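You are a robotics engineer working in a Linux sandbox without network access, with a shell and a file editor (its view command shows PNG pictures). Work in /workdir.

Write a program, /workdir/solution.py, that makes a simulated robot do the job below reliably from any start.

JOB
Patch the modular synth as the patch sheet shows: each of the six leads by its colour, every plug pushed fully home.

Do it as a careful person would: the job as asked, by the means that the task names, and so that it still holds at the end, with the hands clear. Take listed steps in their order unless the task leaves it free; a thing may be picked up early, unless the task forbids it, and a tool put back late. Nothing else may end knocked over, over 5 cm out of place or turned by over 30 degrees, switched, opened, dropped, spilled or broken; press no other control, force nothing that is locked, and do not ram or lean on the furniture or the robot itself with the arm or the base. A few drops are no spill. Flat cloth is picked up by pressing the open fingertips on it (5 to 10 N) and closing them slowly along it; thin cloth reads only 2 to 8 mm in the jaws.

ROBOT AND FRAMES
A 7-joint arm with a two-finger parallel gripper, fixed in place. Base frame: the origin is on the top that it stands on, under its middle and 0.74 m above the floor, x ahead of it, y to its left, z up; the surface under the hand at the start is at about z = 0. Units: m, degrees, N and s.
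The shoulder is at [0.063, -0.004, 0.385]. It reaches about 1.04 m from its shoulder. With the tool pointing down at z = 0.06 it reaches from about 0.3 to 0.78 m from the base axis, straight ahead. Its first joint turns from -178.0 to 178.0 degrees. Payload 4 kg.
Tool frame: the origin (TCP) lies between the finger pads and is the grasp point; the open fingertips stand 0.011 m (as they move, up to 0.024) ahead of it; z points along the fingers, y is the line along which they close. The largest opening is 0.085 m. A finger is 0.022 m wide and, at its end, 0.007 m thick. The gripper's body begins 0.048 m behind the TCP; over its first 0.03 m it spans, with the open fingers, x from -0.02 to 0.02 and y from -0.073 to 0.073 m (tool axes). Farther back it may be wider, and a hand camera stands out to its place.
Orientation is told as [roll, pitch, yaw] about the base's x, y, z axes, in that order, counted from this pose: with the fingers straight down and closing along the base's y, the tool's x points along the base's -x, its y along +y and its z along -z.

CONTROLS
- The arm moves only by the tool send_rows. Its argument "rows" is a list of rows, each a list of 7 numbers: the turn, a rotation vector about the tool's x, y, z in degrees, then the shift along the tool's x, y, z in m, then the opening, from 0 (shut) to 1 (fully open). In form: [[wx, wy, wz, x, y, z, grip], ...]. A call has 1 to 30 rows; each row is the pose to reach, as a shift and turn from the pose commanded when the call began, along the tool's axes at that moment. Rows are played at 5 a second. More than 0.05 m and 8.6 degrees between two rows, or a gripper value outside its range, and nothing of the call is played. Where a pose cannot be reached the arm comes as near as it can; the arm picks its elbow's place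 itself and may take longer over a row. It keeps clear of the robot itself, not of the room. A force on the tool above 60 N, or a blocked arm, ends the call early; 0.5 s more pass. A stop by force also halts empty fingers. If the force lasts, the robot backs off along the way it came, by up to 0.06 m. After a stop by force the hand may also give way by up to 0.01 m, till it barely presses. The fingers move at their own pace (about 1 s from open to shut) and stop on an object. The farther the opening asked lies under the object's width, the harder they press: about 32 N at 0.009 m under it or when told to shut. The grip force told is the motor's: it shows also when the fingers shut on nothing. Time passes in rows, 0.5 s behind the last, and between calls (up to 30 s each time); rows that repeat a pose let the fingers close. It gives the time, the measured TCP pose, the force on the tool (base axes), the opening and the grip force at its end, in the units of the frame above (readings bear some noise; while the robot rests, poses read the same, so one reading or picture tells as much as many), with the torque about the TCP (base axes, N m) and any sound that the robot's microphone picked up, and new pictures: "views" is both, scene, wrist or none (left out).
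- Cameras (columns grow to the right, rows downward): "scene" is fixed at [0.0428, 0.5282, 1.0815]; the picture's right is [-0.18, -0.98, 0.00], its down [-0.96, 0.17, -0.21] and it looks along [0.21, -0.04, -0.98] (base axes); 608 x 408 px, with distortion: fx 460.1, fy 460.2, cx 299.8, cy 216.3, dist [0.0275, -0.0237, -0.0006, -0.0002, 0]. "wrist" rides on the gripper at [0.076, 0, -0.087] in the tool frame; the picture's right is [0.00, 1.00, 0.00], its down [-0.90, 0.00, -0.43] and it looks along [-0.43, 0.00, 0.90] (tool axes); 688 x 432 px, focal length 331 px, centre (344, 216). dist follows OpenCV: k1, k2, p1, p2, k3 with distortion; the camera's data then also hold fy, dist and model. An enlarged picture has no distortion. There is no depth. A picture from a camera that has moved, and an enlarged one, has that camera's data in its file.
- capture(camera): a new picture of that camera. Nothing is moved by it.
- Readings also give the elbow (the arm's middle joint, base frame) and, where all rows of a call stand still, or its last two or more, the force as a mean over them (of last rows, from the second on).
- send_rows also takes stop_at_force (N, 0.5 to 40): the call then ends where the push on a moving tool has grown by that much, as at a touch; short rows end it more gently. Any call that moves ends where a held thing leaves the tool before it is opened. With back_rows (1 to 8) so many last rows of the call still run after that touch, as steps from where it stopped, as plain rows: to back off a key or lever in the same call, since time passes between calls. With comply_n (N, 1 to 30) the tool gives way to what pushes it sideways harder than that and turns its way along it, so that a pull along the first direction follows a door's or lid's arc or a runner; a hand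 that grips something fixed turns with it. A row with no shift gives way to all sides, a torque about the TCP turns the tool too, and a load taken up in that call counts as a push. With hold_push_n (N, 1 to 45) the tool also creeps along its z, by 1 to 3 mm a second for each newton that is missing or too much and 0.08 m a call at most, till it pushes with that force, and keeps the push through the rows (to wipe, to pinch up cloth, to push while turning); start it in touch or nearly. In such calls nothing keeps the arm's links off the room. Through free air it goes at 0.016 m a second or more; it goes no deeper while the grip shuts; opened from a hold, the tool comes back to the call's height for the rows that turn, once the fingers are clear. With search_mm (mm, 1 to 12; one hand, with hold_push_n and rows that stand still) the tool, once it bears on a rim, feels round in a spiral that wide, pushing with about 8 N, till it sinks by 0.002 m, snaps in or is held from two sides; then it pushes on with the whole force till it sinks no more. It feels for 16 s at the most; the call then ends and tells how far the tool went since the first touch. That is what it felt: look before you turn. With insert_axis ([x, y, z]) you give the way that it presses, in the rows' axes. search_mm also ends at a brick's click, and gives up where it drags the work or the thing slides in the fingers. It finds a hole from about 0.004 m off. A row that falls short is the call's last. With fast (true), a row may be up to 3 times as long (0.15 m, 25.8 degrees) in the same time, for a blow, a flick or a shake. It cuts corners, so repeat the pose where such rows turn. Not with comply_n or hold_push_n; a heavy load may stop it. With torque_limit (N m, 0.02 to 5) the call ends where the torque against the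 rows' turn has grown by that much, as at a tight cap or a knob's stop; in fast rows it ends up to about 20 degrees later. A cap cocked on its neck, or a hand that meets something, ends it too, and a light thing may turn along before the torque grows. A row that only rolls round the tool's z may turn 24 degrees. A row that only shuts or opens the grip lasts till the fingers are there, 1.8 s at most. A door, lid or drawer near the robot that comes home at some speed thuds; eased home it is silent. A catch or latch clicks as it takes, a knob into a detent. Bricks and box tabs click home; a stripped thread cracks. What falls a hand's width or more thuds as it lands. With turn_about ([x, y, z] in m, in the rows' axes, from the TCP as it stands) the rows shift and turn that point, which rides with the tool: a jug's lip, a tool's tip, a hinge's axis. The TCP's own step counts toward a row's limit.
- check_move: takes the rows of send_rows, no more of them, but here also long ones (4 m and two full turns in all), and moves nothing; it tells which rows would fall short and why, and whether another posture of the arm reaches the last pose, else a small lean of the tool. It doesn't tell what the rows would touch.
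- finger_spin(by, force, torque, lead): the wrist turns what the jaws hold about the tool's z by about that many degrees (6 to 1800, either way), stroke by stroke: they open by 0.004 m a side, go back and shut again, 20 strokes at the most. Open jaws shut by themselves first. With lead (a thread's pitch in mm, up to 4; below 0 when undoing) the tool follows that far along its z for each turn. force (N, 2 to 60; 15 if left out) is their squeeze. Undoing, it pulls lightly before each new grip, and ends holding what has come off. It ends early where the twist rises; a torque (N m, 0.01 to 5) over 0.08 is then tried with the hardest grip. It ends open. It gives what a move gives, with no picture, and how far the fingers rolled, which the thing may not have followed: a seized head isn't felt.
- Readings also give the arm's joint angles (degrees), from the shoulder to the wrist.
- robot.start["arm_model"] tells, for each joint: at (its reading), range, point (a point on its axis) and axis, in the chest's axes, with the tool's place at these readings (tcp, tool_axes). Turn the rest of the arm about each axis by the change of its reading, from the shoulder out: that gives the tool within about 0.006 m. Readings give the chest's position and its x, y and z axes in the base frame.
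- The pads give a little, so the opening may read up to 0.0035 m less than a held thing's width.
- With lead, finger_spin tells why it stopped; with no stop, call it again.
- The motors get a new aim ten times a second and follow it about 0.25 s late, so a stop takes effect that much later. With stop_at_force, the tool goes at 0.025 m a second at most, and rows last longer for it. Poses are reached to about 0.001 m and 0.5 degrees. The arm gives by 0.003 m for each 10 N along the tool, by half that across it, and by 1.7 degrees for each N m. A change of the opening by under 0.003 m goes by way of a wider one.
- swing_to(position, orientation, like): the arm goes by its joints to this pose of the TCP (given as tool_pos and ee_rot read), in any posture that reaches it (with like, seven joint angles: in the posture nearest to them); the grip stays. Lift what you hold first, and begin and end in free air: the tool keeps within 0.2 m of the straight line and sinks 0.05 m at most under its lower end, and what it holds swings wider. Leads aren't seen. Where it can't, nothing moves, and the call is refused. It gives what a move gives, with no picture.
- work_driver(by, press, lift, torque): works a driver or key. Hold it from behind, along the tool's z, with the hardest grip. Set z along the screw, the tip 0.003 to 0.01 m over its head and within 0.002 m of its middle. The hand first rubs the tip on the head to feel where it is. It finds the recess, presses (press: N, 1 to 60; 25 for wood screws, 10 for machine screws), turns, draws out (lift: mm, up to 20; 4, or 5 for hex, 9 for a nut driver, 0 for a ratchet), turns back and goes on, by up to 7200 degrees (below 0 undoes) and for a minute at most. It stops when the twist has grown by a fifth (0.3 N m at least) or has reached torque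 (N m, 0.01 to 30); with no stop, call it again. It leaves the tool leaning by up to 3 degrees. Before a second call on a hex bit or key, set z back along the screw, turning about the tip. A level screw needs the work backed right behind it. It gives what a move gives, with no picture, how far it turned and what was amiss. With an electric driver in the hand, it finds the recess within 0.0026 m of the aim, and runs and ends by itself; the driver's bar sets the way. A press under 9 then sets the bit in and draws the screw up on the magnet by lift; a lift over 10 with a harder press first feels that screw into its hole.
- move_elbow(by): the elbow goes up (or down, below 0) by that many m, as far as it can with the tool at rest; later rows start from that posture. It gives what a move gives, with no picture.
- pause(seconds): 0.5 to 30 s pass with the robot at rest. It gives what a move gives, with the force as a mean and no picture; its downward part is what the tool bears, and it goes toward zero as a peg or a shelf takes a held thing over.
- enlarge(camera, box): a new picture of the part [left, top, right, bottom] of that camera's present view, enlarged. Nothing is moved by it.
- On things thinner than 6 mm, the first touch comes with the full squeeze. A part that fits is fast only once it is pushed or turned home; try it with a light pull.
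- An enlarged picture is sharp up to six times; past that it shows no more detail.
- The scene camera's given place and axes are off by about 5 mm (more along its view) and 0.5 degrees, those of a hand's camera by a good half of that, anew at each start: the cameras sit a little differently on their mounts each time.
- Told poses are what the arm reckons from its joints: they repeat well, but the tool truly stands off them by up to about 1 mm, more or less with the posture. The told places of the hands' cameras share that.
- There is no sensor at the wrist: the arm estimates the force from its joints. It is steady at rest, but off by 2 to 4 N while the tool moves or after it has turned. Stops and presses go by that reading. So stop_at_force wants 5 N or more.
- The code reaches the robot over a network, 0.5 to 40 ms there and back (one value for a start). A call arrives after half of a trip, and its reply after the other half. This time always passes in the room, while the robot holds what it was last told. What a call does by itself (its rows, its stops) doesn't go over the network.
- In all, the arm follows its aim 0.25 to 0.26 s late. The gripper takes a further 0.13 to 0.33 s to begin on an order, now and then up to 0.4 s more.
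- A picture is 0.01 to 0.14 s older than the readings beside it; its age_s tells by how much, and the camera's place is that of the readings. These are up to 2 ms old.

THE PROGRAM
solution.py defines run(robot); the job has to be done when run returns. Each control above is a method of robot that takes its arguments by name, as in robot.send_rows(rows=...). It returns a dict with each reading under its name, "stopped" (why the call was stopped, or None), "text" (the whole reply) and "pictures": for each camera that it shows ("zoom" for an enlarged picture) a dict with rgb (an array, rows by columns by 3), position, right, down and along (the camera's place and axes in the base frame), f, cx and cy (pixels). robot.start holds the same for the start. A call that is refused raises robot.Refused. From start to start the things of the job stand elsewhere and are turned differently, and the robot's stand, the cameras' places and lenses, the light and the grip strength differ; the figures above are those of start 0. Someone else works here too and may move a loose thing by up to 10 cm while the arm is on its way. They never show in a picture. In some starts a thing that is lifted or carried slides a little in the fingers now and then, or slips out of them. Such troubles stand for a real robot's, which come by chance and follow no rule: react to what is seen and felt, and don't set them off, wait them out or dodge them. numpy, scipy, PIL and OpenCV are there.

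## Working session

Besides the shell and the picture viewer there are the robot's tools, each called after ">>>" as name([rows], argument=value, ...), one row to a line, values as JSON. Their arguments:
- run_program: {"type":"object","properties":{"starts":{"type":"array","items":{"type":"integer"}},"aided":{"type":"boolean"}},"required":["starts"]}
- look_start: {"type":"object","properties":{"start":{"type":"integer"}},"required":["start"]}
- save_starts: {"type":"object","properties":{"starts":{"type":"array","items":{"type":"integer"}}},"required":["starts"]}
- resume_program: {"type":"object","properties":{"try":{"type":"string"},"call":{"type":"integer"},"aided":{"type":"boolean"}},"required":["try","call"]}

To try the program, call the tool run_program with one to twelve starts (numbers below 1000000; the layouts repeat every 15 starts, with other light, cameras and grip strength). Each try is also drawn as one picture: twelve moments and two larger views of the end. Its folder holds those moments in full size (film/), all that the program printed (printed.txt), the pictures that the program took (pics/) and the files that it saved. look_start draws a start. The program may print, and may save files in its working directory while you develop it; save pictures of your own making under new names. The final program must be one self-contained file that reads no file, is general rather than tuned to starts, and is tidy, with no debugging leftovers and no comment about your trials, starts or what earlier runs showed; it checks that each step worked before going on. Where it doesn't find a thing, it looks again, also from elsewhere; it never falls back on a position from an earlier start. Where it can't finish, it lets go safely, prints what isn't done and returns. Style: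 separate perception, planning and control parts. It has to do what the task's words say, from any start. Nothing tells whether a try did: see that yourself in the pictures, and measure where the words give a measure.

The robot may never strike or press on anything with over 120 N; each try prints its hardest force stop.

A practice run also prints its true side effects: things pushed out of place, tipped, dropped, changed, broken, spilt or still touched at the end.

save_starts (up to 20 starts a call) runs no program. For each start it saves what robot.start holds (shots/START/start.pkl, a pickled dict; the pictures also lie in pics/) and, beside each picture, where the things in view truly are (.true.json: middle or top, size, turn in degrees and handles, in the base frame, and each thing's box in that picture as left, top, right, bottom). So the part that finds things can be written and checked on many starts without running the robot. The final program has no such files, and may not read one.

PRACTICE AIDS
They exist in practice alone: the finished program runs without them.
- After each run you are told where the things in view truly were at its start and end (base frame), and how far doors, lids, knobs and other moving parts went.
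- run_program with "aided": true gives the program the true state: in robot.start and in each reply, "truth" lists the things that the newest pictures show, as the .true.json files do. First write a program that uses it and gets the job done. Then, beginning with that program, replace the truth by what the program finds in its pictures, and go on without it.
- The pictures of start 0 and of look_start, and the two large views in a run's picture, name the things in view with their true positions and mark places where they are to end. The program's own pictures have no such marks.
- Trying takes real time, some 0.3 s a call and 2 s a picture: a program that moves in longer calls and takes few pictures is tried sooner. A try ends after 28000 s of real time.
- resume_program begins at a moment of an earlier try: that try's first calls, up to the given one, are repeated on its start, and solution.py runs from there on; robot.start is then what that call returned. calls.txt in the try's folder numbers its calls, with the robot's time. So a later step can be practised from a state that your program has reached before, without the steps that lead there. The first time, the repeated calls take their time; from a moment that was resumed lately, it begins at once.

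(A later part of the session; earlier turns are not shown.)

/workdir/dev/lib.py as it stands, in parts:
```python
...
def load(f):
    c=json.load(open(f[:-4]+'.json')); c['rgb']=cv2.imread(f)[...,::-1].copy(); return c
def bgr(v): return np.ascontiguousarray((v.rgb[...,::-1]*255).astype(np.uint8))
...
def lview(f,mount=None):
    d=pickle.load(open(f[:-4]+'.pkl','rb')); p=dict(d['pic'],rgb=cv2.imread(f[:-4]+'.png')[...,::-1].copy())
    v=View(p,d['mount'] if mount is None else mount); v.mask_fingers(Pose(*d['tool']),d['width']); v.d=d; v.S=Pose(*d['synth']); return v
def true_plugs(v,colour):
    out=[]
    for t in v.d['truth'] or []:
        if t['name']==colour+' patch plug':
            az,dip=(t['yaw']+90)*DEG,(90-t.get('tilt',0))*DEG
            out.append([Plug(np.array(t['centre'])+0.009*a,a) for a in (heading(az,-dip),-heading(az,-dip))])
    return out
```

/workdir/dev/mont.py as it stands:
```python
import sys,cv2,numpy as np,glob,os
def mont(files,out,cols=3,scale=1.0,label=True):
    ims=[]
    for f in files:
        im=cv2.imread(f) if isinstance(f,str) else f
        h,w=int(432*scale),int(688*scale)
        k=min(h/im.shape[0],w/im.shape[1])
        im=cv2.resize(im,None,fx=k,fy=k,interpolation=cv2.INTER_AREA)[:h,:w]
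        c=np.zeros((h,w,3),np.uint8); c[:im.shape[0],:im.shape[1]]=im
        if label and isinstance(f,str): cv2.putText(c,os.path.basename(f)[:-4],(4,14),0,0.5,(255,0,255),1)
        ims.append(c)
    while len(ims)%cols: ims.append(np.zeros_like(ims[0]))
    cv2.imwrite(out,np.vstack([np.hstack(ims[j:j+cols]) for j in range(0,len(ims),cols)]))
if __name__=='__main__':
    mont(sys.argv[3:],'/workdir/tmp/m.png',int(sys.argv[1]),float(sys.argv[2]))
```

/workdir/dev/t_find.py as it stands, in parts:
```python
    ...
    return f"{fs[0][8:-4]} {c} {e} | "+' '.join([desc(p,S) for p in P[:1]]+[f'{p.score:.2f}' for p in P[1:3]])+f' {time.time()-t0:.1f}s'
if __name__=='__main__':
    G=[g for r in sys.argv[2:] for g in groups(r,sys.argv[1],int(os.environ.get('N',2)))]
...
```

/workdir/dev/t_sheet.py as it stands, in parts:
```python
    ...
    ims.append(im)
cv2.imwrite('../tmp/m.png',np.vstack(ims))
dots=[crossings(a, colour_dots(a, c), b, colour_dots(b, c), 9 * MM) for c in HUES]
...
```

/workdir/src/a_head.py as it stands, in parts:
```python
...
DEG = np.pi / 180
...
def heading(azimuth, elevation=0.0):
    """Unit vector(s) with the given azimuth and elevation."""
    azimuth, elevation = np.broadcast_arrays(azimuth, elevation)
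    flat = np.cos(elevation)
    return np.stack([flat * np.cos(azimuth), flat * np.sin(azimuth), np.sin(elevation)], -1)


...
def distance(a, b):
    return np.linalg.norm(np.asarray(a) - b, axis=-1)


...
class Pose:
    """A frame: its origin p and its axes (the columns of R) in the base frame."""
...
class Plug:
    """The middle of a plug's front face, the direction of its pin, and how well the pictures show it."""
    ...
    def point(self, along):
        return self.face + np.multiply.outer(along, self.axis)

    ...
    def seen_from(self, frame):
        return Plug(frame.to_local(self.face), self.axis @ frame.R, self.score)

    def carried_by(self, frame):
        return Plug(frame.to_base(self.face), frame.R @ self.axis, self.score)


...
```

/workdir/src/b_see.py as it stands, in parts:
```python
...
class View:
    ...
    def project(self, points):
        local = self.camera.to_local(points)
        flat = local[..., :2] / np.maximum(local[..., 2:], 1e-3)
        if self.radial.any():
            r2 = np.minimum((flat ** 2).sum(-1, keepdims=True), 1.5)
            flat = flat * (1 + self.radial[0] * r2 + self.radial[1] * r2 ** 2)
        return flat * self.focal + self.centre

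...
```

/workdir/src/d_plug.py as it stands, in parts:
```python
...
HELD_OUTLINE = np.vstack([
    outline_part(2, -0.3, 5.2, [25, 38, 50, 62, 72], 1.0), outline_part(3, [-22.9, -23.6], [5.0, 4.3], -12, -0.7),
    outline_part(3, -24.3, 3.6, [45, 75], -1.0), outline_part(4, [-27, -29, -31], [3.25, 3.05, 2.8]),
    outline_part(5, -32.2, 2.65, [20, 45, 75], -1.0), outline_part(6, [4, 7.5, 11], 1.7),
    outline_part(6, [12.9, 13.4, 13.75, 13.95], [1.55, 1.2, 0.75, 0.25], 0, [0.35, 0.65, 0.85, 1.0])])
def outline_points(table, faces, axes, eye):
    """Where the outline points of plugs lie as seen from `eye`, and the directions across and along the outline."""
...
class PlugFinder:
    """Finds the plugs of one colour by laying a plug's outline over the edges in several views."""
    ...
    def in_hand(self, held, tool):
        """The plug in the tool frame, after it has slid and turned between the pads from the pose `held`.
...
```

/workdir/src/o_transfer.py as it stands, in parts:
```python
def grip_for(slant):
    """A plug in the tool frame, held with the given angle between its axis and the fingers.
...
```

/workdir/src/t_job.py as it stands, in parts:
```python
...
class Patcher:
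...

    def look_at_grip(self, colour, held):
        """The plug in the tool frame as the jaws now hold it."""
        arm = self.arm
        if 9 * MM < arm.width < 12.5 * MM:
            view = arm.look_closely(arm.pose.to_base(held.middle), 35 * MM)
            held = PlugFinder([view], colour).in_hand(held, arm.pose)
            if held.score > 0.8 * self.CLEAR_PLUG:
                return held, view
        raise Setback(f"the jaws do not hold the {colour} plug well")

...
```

View /workdir/tmp/m.png

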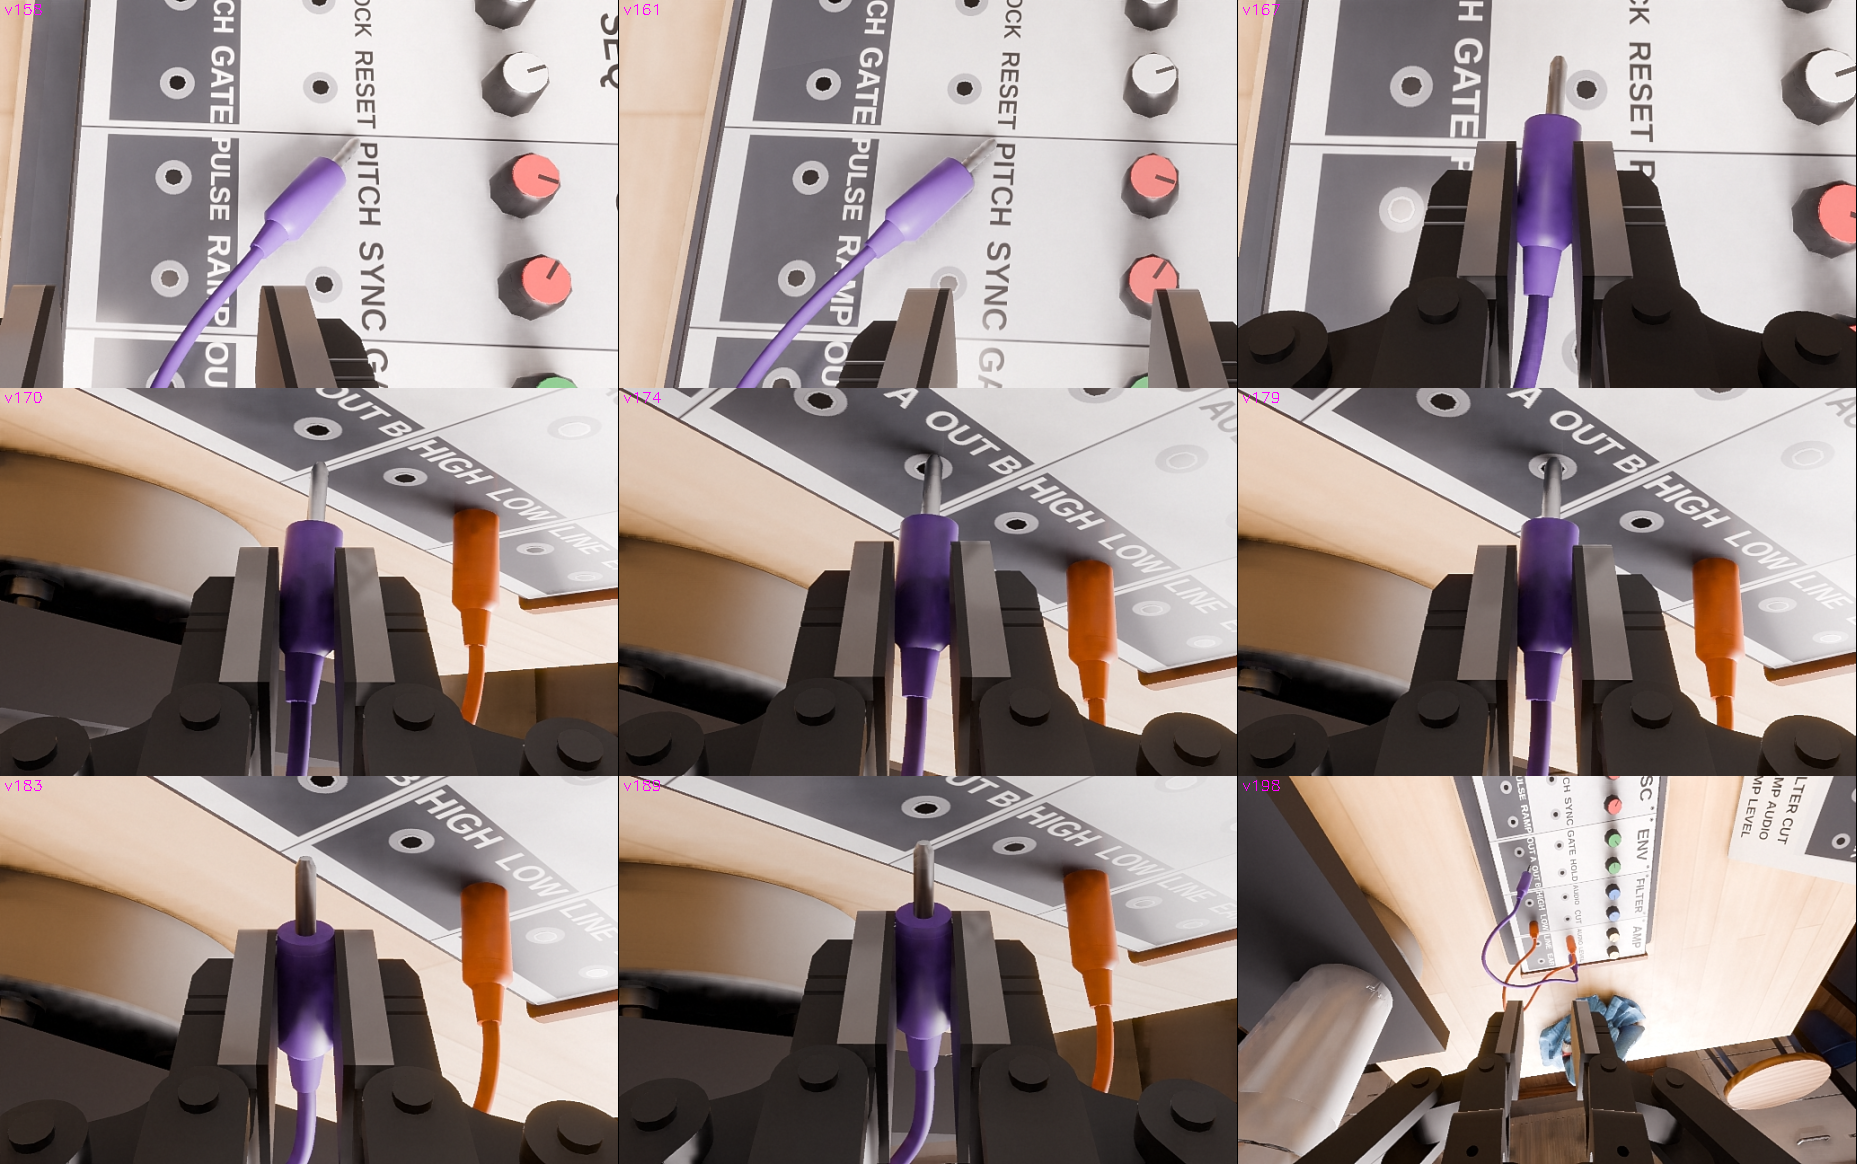

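```bash
cd /workdir/dev && cat > t_hand.py <<'E'
from lib import *
from multiprocessing import Pool
cv2.setNumThreads(1)
PITCH={'015_start1/v167':40,'015_start1/v170':40,'015_start1/v174':40,'015_start1/v179':40,'015_start1/v183':80,'015_start1/v189':80,'012_start0/v110':55,'012_start0/v112':55,'011_start0/v105':38,'011_start0/v107':38,'014_start0/v103':68,'014_start0/v105':68}
def one(f):
    v=lview(f); c=v.d['colour']; tool=Pose(*v.d['tool']); name=f[8:-4]
    g=(Plug(*v.d['held']) if v.d.get('held') and os.environ.get('PRIOR') else grip_for(30*DEG)).carried_by(tool)
    t0=time.time(); q=PlugFinder([v],c).in_hand(g.seen_from(tool),tool).carried_by(tool); dt0=time.time()-t0
    def py(p):
        l=p.seen_from(tool); return np.array([np.arctan2(l.axis[0],l.axis[2]),np.arcsin(l.axis[1])])/DEG
    T=[]
    for t in v.d['truth'] or []:
        if t['name']==c+' patch plug' and distance(t['centre'],g.middle)<.015:
            for k in (0,180):
                for sg in (1,-1):
                    a=sg*heading((t['yaw']+90+k)*DEG,-(90-t.get('tilt',0))*DEG); T.append(Plug(np.array(t['centre'])+.009*a,a))
    e=np.full(2,np.nan)
    if T: e=py(q)-py(min(T,key=lambda p:distance(p.axis,q.axis)))
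    elif name in PITCH: e=np.array([py(q)[0]-PITCH[name],0])
    im=bgr(v); P=v.project(outline_points(HELD_OUTLINE,q.face[None],q.axis[None],v.camera.p)[0][0])
    c0=v.project(q.point(-.009)).astype(int); K=1.5; im=cv2.resize(cv2.getRectSubPix(im,(100,340),tuple(map(float,c0))),None,fx=K,fy=K,interpolation=cv2.INTER_CUBIC)
    for x in P: cv2.circle(im,tuple(((x-c0+[50,170])*K-.5).round().astype(int).tolist()),1,(0,255,0) if c!='green' else (255,0,255),-1)
    cv2.putText(im,name.replace('_start','s'),(2,505),0,0.5,(255,255,255),1)
    return f"{name} {c} {py(q).round(1)} s{q.score:.2f} {dt0:.1f}s err {e.round(1)}",im,e,q.score
if __name__=='__main__':
    fs=[]
    for r in sys.argv[1:]:
        if ':' in r: fs+=[f"../runs/{r.split(':')[0]}/v{int(k):03d}.pkl" for k in r.split(':')[1].split(',')]
        else: fs+=[f for f in sorted(glob.glob(f'../runs/{r}/v*.pkl')) if 'look_at_grip' in pickle.load(open(f,'rb'))['stack']]
    R=Pool(2).map(one,fs); E=np.array([r[2] for r in R])
    print(len(R),'rms',np.sqrt(np.nanmean(E**2,0)),'median',np.nanmedian(np.abs(E),0),'mean',np.nanmean(E,0),'scores',np.percentile([r[3] for r in R],[0,10,50,100]))
    if not os.environ.get('ALL'): R.sort(key=lambda r:-np.nan_to_num(np.linalg.norm(r[2]*[1,1.5])))
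    for r in R[:int(os.environ.get('N',8))]: print(r[0])
    ims=[r[1] for r in R][:int(os.environ.get('N',12))]; n=min(12,len(ims)); ims+=[ims[0]*0]*(-len(ims)%n)
    cv2.imwrite('../tmp/m.png',np.vstack([np.hstack(ims[k:k+n]) for k in range(0,len(ims),n)]))
E
echo '011_start0 011_start1 012_start0 009_start0:26,29 008_start0:26,29 010_start0:27,40,66 014_start0:28,31,53,55,72,75,103,105 015_start0 015_start1' > hand.set
python t_hand.py $(cat hand.set)
```

```text
76 rms [8.9906 1.3292] median [0.7172 0.4755] mean [-2.0188  0.0911] scores [0.2822 0.3203 0.3815 0.5627]
015_start1/v189 purple [26.4 -1.9] s0.30 0.4s err [-53.6   0. ]
015_start1/v183 purple [40.2 -1.6] s0.36 0.4s err [-39.8   0. ]
014_start0/v105 purple [50.2  0.8] s0.36 0.4s err [-17.8   0. ]
014_start0/v103 purple [51.3  3.2] s0.28 0.4s err [-16.7   0. ]
015_start0/v099 orange [27.8  8.7] s0.30 0.4s err [-4.2 -4.8]
015_start1/v179 purple [32.  2.] s0.41 0.4s err [-8.  0.]
015_start0/v280 red [40.9 -0.3] s0.51 0.4s err [ 2.3 -4.5]
015_start0/v351 green [29.6  1.4] s0.40 0.4s err [-0.3  3.1]
```

View /workdir/tmp/m.png

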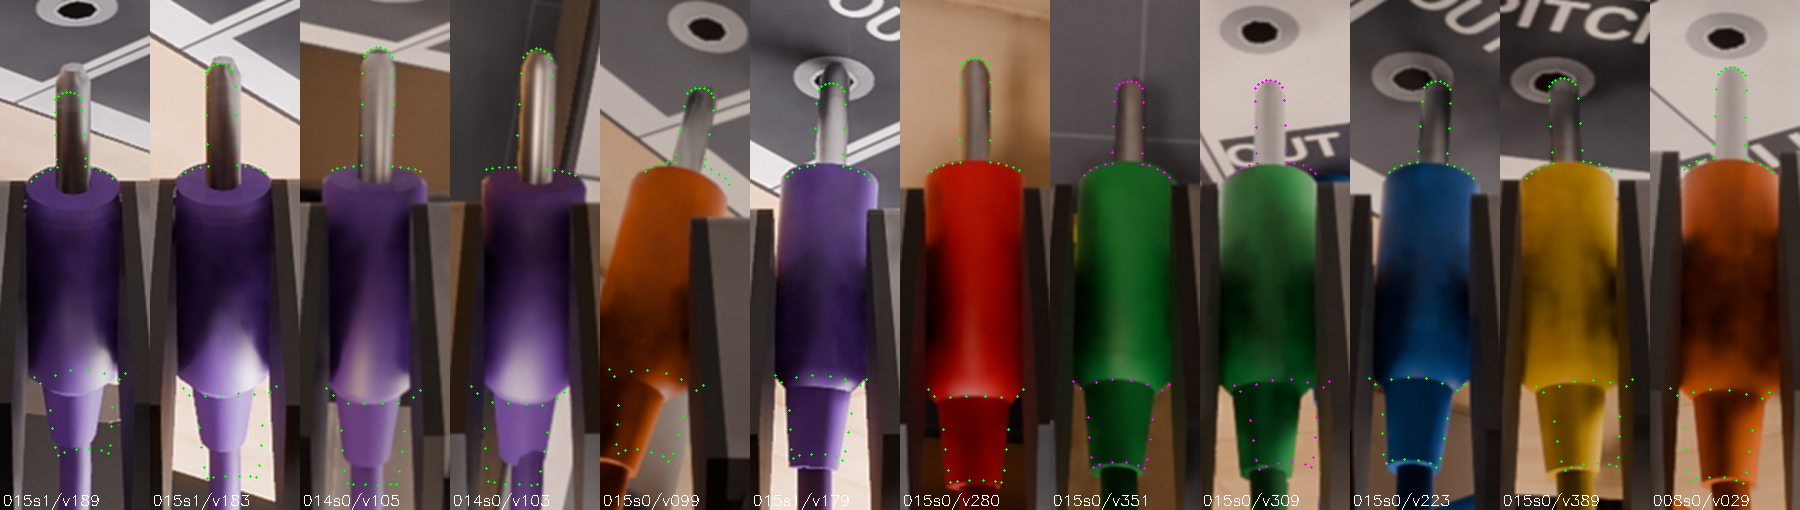

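```bash
cd /workdir && wc -l src/*.py dev/*.py && cat mk.sh lg.sh && cat src/a_head.py src/b_see.py
```

```text
   142 src/a_head.py
   184 src/b_see.py
    98 src/c_colour.py
   190 src/d_plug.py
   258 src/m_plan.py
    16 src/n_path.py
   241 src/o_transfer.py
    97 src/r_ctl.py
   257 src/t_job.py
    40 dev/base.py
    24 dev/e1.py
    41 dev/e2.py
    25 dev/e3.py
    21 dev/e4.py
    25 dev/e5.py
    20 dev/e6.py
     9 dev/e7.py
     8 dev/e8.py
    20 dev/e9.py
    27 dev/geo.py
    33 dev/kin.py
    27 dev/lib.py
    99 dev/log.py
    15 dev/mont.py
    17 dev/t_col.py
    10 dev/t_f.py
    23 dev/t_find.py
    35 dev/t_hand.py
    20 dev/t_map.py
    18 dev/t_p.py
    28 dev/t_plan.py
    32 dev/t_pol.py
    16 dev/t_prof.py
    13 dev/t_q.py
    15 dev/t_sheet.py
     9 dev/t_syn.py
  2153 total
#!/bin/bash
cd /workdir; cat src/[a-y]_*.py dev/log.py "$@" > solution.py; python -m py_compile solution.py
#!/bin/bash
# condensed log: drops plain motion lines
for r in "$@"; do echo "=== $r"; grep -vE '^ +#[0-9]+ (send_rows|swing_to|pause).*\]$|^ +#[0-9]+ (enlarge|capture)$|^ +(pick|move_plug|patch_lead|locate|look_at_plug|find_sheet|measure_synth|read_sheet|find_leads|survey|enter) .*-> ' /workdir/runs/$r/log.txt | uniq | sed -E 's/ F=\[[^]]*\]//; s/ q=\[[^]]*\]//; s/the tool went since the first touch//; s/^ +/ /; s/ [0-9.]+s$//' | cut -c1-${W:-190}; done
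"""Patches the modular synth as its patch sheet shows.

The plugs lie flat and the jacks face up, so each plug is gripped with the hand slanted along it,
turned upright and pushed home.  The file has four parts: perception, planning, control, and the job.
Lengths are in metres and angles in radians unless a name says otherwise.
"""
import copy
import itertools
from dataclasses import dataclass

import cv2
import numpy as np
from scipy.optimize import least_squares
from scipy.spatial.transform import Rotation

MM = 0.001
DEG = np.pi / 180
UP = np.array([0.0, 0.0, 1.0])

# Hue of each lead, in degrees.
HUES = {"yellow": 41.0, "green": 128.0, "red": 2.0, "blue": 212.0, "orange": 21.0, "purple": 268.0}

# A plug, along its axis from the front face of its body; the pin points the positive way.
PIN_LENGTH, PIN_RADIUS = 14 * MM, 1.75 * MM
BODY_LENGTH, BODY_RADIUS = 23 * MM, 5.5 * MM
SLEEVE_END, SLEEVE_RADIUS = 32 * MM, 3.1 * MM
CABLE_LENGTH = 222 * MM

# The synth's frame: origin on the panel at the first output jack, u along the rows, v to the back.
JACK_PITCH, ROW_PITCH, COLUMNS = 28 * MM, 40 * MM, 10
OUTPUTS, INPUTS = 0, 1
JACKS = [(row, column) for row in (OUTPUTS, INPUTS) for column in range(COLUMNS)]
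HOLE_RADIUS, NUT_RADIUS = 2.3 * MM, 4.75 * MM
PANEL_U, PANEL_V, PANEL_HEIGHT = (-14 * MM, 266 * MM), (-26 * MM, 134 * MM), 56 * MM
BAND_V = (-19 * MM, 17.5 * MM)
KNOB_V, KNOB_RADIUS, KNOB_HEIGHT = 90 * MM, 9 * MM, 17 * MM
CHEEK_WIDTH, CHEEK_HEIGHT = 10 * MM, 4 * MM
TRAY_RIM, TRAY_HEIGHT = 20 * MM, 8 * MM

# The hand, in the tool frame.
TOOL_DOWN = np.diag([-1.0, 1.0, -1.0])
FULL_OPENING = 85 * MM
PICK_OPENING, RELEASE_OPENING = 22 * MM, 17 * MM
JAW_AXIS = np.array([0.0, 1.0, 0.0])
PAD_CORNER = np.array([-11 * MM, 0.0, 24 * MM])
PAD_SPOT = np.array([-7 * MM, 0.0, 20 * MM])  # about where the pads press on a plug


def unit(v):
    v = np.asarray(v, float)
    return v / np.maximum(np.linalg.norm(v, axis=-1, keepdims=True), 1e-12)


def turn(rotvec):
    return Rotation.from_rotvec(rotvec).as_matrix()


def rotvec_of(matrix):
    return Rotation.from_matrix(matrix).as_rotvec()


def heading(azimuth, elevation=0.0):
    """Unit vector(s) with the given azimuth and elevation."""
    azimuth, elevation = np.broadcast_arrays(azimuth, elevation)
    flat = np.cos(elevation)
    return np.stack([flat * np.cos(azimuth), flat * np.sin(azimuth), np.sin(elevation)], -1)


def azimuth_of(v):
    return np.arctan2(v[..., 1], v[..., 0])


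def wrapped(angle):
    return (angle + np.pi) % (2 * np.pi) - np.pi


def distance(a, b):
    return np.linalg.norm(np.asarray(a) - b, axis=-1)


def segment_gap(points, a, b):
    """Distances from points to the segment from a to b."""
    along = np.clip(((points - a) * (b - a)).sum(-1) / np.maximum(((b - a) ** 2).sum(-1), 1e-12), 0, 1)
    return distance(points, a + along[..., None] * (b - a))


@dataclass
class Pose:
    """A frame: its origin p and its axes (the columns of R) in the base frame."""
    p: np.ndarray
    R: np.ndarray

    def to_base(self, points):
        return np.asarray(points) @ self.R.T + self.p

    def to_local(self, points):
        return (np.asarray(points) - self.p) @ self.R

    def shifted(self, by):
        return Pose(self.p + by, self.R)

    def toward(self, other, share):
        return Pose(self.p + share * (other.p - self.p), self.R @ turn(share * rotvec_of(self.R.T @ other.R)))

    def angle_to(self, other):
        return np.linalg.norm(rotvec_of(self.R.T @ other.R))


@dataclass
class Plug:
    """The middle of a plug's front face, the direction of its pin, and how well the pictures show it."""
    face: np.ndarray
    axis: np.ndarray
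    score: float = 0.0

    def point(self, along):
        return self.face + np.multiply.outer(along, self.axis)

    @property
    def middle(self):
        return self.point(-BODY_LENGTH / 2)

    @property
    def tail(self):
        return self.point(-SLEEVE_END)

    def seen_from(self, frame):
        return Plug(frame.to_local(self.face), self.axis @ frame.R, self.score)

    def carried_by(self, frame):
        return Plug(frame.to_base(self.face), frame.R @ self.axis, self.score)


def jack_place(jack):
    """A jack (row, column) in the synth's frame."""
    return np.array([jack[1] * JACK_PITCH, jack[0] * ROW_PITCH, 0.0])


class Setback(Exception):
    """A step did not work out."""


# ----------------------------------------------------------------------------------------------------
# Perception
# ----------------------------------------------------------------------------------------------------

class View:
    """A picture with its camera; `mount` (a turn and a shift) corrects the camera's told place."""

    def __init__(self, picture, mount=np.zeros(6)):
        self.rgb = np.asarray(picture["rgb"], np.float32) / 255
        axes = np.column_stack([picture["right"], picture["down"], picture["along"]])
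        self.told = Pose(np.array(picture["position"], float), Rotation.from_matrix(axes).as_matrix())
        self.focal = np.array([picture["f"], picture.get("fy", picture["f"])])
        self.centre = np.array([picture["cx"], picture["cy"]]) - 0.5
        self.radial = np.asarray(picture.get("dist", np.zeros(2)), float)[:2]
        self.visible = np.ones(self.rgb.shape[:2], np.float32)
        self.remount(mount)

    def remount(self, mount):
        self.camera = Pose(self.told.to_base(mount[3:]), self.told.R @ turn(mount[:3]))

    def mask_fingers(self, tool, opening):
        """Marks the part of a wrist picture that the hand hides."""
        hidden = np.zeros(self.visible.shape, np.uint8)
        inner = opening / 2
        blocks = [((-12 * MM, 12 * MM), (side * inner, side * (inner + 15 * MM)), (-20 * MM, 25 * MM))
                  for side in (-1, 1)]
        blocks.append(((-0.1, 15 * MM), (-0.07, 0.07), (-0.05, -19 * MM)))
        for block in blocks:
            corners = self.project(tool.to_base(list(itertools.product(*block))))
            cv2.fillConvexPoly(hidden, cv2.convexHull(corners.astype(np.int32)), 1)
        self.visible = 1 - cv2.dilate(hidden, np.ones((3, 3))).astype(np.float32)

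    def project(self, points):
        local = self.camera.to_local(points)
        flat = local[..., :2] / np.maximum(local[..., 2:], 1e-3)
        if self.radial.any():
            r2 = np.minimum((flat ** 2).sum(-1, keepdims=True), 1.5)
            flat = flat * (1 + self.radial[0] * r2 + self.radial[1] * r2 ** 2)
        return flat * self.focal + self.centre

    def ray(self, pixel):
        flat = (np.asarray(pixel) - self.centre) / self.focal
        return unit(np.concatenate([flat, np.ones_like(flat[..., :1])], -1) @ self.camera.R.T)

    def sight_to_level(self, point, height):
        """Where the line of sight through a point reaches a height."""
        sight = point - self.camera.p
        return point + sight * (height - point[2]) / sight[2]

    def sample(self, image, points):
        """The values of `image` (as large as this view) at a 2-D array of points in space."""
        pixels = np.clip(self.project(points), -9, 9999).astype(np.float32)
        return cv2.remap(image, pixels, None, cv2.INTER_LINEAR)


def plane_grid(frame, u_range, v_range, step):
    """Points on the xy plane of a frame; rows of the result run along its y."""
    u, v = np.meshgrid(np.arange(u_range[0], u_range[1] + step / 2, step),
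                       np.arange(v_range[0], v_range[1] + step / 2, step))
    return frame.to_base(np.stack([u, v, np.zeros_like(u)], -1))


def peak_of(scores):
    """The column and row of an array's maximum, to a fraction of a cell, and the maximum."""
    row, column = np.unravel_index(np.argmax(scores), scores.shape)
    place = np.array([column, row], float)
    for k, line in enumerate((scores[row, max(column - 1, 0):column + 2], scores[max(row - 1, 0):row + 2, column])):
        if len(line) == 3:
            place[k] += 0.5 * (line[2] - line[0]) / max(2 * line[1] - line[0] - line[2], 1e-9)
    return place, scores[row, column]


def panel_brightness(u, v):
    """Roughly how bright the synth looks from above."""
    on_panel = (u > PANEL_U[0]) & (u < PANEL_U[1]) & (v > PANEL_V[0]) & (v < PANEL_V[1])
    from_column = np.abs((u + JACK_PITCH / 2) % JACK_PITCH - JACK_PITCH / 2)
    from_module = np.abs((u - PANEL_U[0]) % (2 * JACK_PITCH) - JACK_PITCH)
    band = (v > BAND_V[0]) & (v < BAND_V[1]) & (from_module < JACK_PITCH - 1.5 * MM)
    dark = (band & (np.hypot(from_column, v) > NUT_RADIUS)) | (np.hypot(from_column, v - KNOB_V) < KNOB_RADIUS)
    holes = np.hypot(from_column, np.abs(v - ROW_PITCH / 2) - ROW_PITCH / 2) < HOLE_RADIUS + 1 * MM
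    return np.where(on_panel & ~dark & ~holes, 1.0, 0.3).astype(np.float32)


def detail_of(image, fine, coarse):
    return cv2.GaussianBlur(image, (0, 0), fine) - cv2.GaussianBlur(image, (0, 0), coarse)


def correlation(image, model, mask):
    """Normalised correlation of a masked model at every place of an image."""
    model = (model - model[mask > 0].mean()) * mask
    total = cv2.filter2D(image, -1, mask)
    spread = cv2.filter2D(image * image, -1, mask) - total ** 2 / mask.sum() + mask.sum() * 0.02 ** 2
    return cv2.filter2D(image, -1, model) / np.sqrt(spread * (model ** 2).sum())


def spot_synth(view, near=None):
    """The synth's rough frame from one view, and the quality of the match (up to 1).

    It is sought all over the table, or more finely round the frame `near`.
    """
    middle = np.array([np.mean(PANEL_U), np.mean(PANEL_V), 0.0])
    if near is None:
        step, yaws = 2.5 * MM, np.arange(0, 360, 4) * DEG
        points = plane_grid(Pose(PANEL_HEIGHT * UP, np.eye(3)), (-0.2, 0.9), (-0.85, 0.85), step)
    else:
        step, yaws = 1 * MM, azimuth_of(near.R[:, 0]) + np.arange(-4, 4.1, 0.5) * DEG
        points = plane_grid(Pose(near.to_base(middle), np.eye(3)), (-0.21, 0.21), (-0.21, 0.21), step)
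    seen = cv2.erode(view.sample(view.visible, points), np.ones((7, 7)))
    top = detail_of(view.sample(view.rgb[..., 2].copy(), points), 1.4, 12 * MM / step)
    top = (top * seen)[::2, ::2]
    patch = plane_grid(Pose(np.zeros(3), np.eye(3)), (-0.18, 0.18), (-0.18, 0.18), step)
    reach = np.array([np.ptp(PANEL_U), np.ptp(PANEL_V)]) / 2 + 3 * MM
    allowed = view.sample(view.visible, points)[::2, ::2]
    if near is not None:
        allowed = distance(points[::2, ::2], near.to_base(middle)) < 0.9 * JACK_PITCH
    best = (None, -1.0)
    for yaw in yaws:
        axes = turn(yaw * UP)
        local = patch @ axes
        model = panel_brightness(local[..., 0] + middle[0], local[..., 1] + middle[1])
        mask = (np.abs(local[::2, ::2, :2]) < reach).all(-1).astype(np.float32)
        match = correlation(top, detail_of(model, 1.4, 12 * MM / step)[::2, ::2], mask) * allowed
        cell = np.unravel_index(np.argmax(match), match.shape)
        if match[cell] > best[1]:
            best = (Pose(points[::2, ::2][cell] - axes @ middle, axes), float(match[cell]))
    return best


def find_jack(view, synth, jack, within):
    """Where on the panel's plane a jack shows, at most `within` from its place; None if it is not clear.

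    Glare can turn a hole bright, so only the roundness of the edges of hole and nut counts.
    """
    step = 0.25 * MM
    half = within + NUT_RADIUS + 1 * MM
    frame = Pose(synth.to_base(jack_place(jack)), synth.R)
    points = plane_grid(frame, (-half, half), (-half, half), step)
    pixel = distance(frame.p, view.camera.p) / view.focal[0]
    grey = cv2.GaussianBlur(view.sample(view.rgb, points).mean(-1), (0, 0), max(1.0, 0.5 * pixel / step))
    slope = np.stack(np.gradient(grey)[::-1], -1) * view.sample(view.visible, points)[..., None]
    slope /= np.linalg.norm(slope, axis=-1, keepdims=True) + 0.004
    size = int(round((NUT_RADIUS + 1 * MM) / step))
    offset = np.stack(np.meshgrid(*[np.arange(-size, size + 1) * step] * 2), -1)
    roundness = 0
    for radius in (HOLE_RADIUS, NUT_RADIUS):
        ring = np.exp(-0.5 * ((np.linalg.norm(offset, axis=-1) - radius) / (0.3 * MM)) ** 2)
        kernel = unit(offset) * (ring / ring.sum())[..., None]
        roundness += sum(cv2.filter2D(slope[..., k], -1, kernel[..., k]) for k in range(2)) ** 2 / 2
    place, quality = peak_of(np.sqrt(roundness[size:-size, size:-size]))
    shift = (place + size) * step - half
    if quality < 0.45 or np.abs(shift).max() > within - step:
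        return None
    return frame.to_base([*shift, 0.0])


def fit_synth(views, rough):
    """Fits the synth's frame and the hand camera's mount to the jacks in several views.

    Returns the frame and the mount; None if too few jacks show or they do not fit.
    """
    sightings = []
    for view in views:
        near, _ = spot_synth(view, rough)
        found = {jack: find_jack(view, near, jack, 7 * MM) for jack in JACKS}
        found = {jack: place for jack, place in found.items() if place is not None}
        if len(found) >= 8:
            sightings.append((view, np.array([jack_place(j) for j in found]), view.project(list(found.values()))))
    if len(sightings) < 3 or len({u for _, places, _ in sightings for u in places[:, 0]}) < COLUMNS:
        return None

    def frame_of(x):
        return Pose(x[:3], turn(x[3] * UP))

    def misses(x):
        parts = []
        for view, places, pixels in sightings:
            view.remount(x[4:])
            parts.append((view.project(frame_of(x).to_base(places)) - pixels).ravel())
        return np.concatenate(parts + [x[4:7] / (0.4 * DEG), x[7:] / (3 * MM)])

    fit = least_squares(misses, np.r_[rough.p, azimuth_of(rough.R[:, 0]), np.zeros(6)], loss="soft_l1", x_scale=MM)
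    return (frame_of(fit.x), fit.x[4:]) if np.median(np.abs(fit.fun)) < 0.5 else None
```

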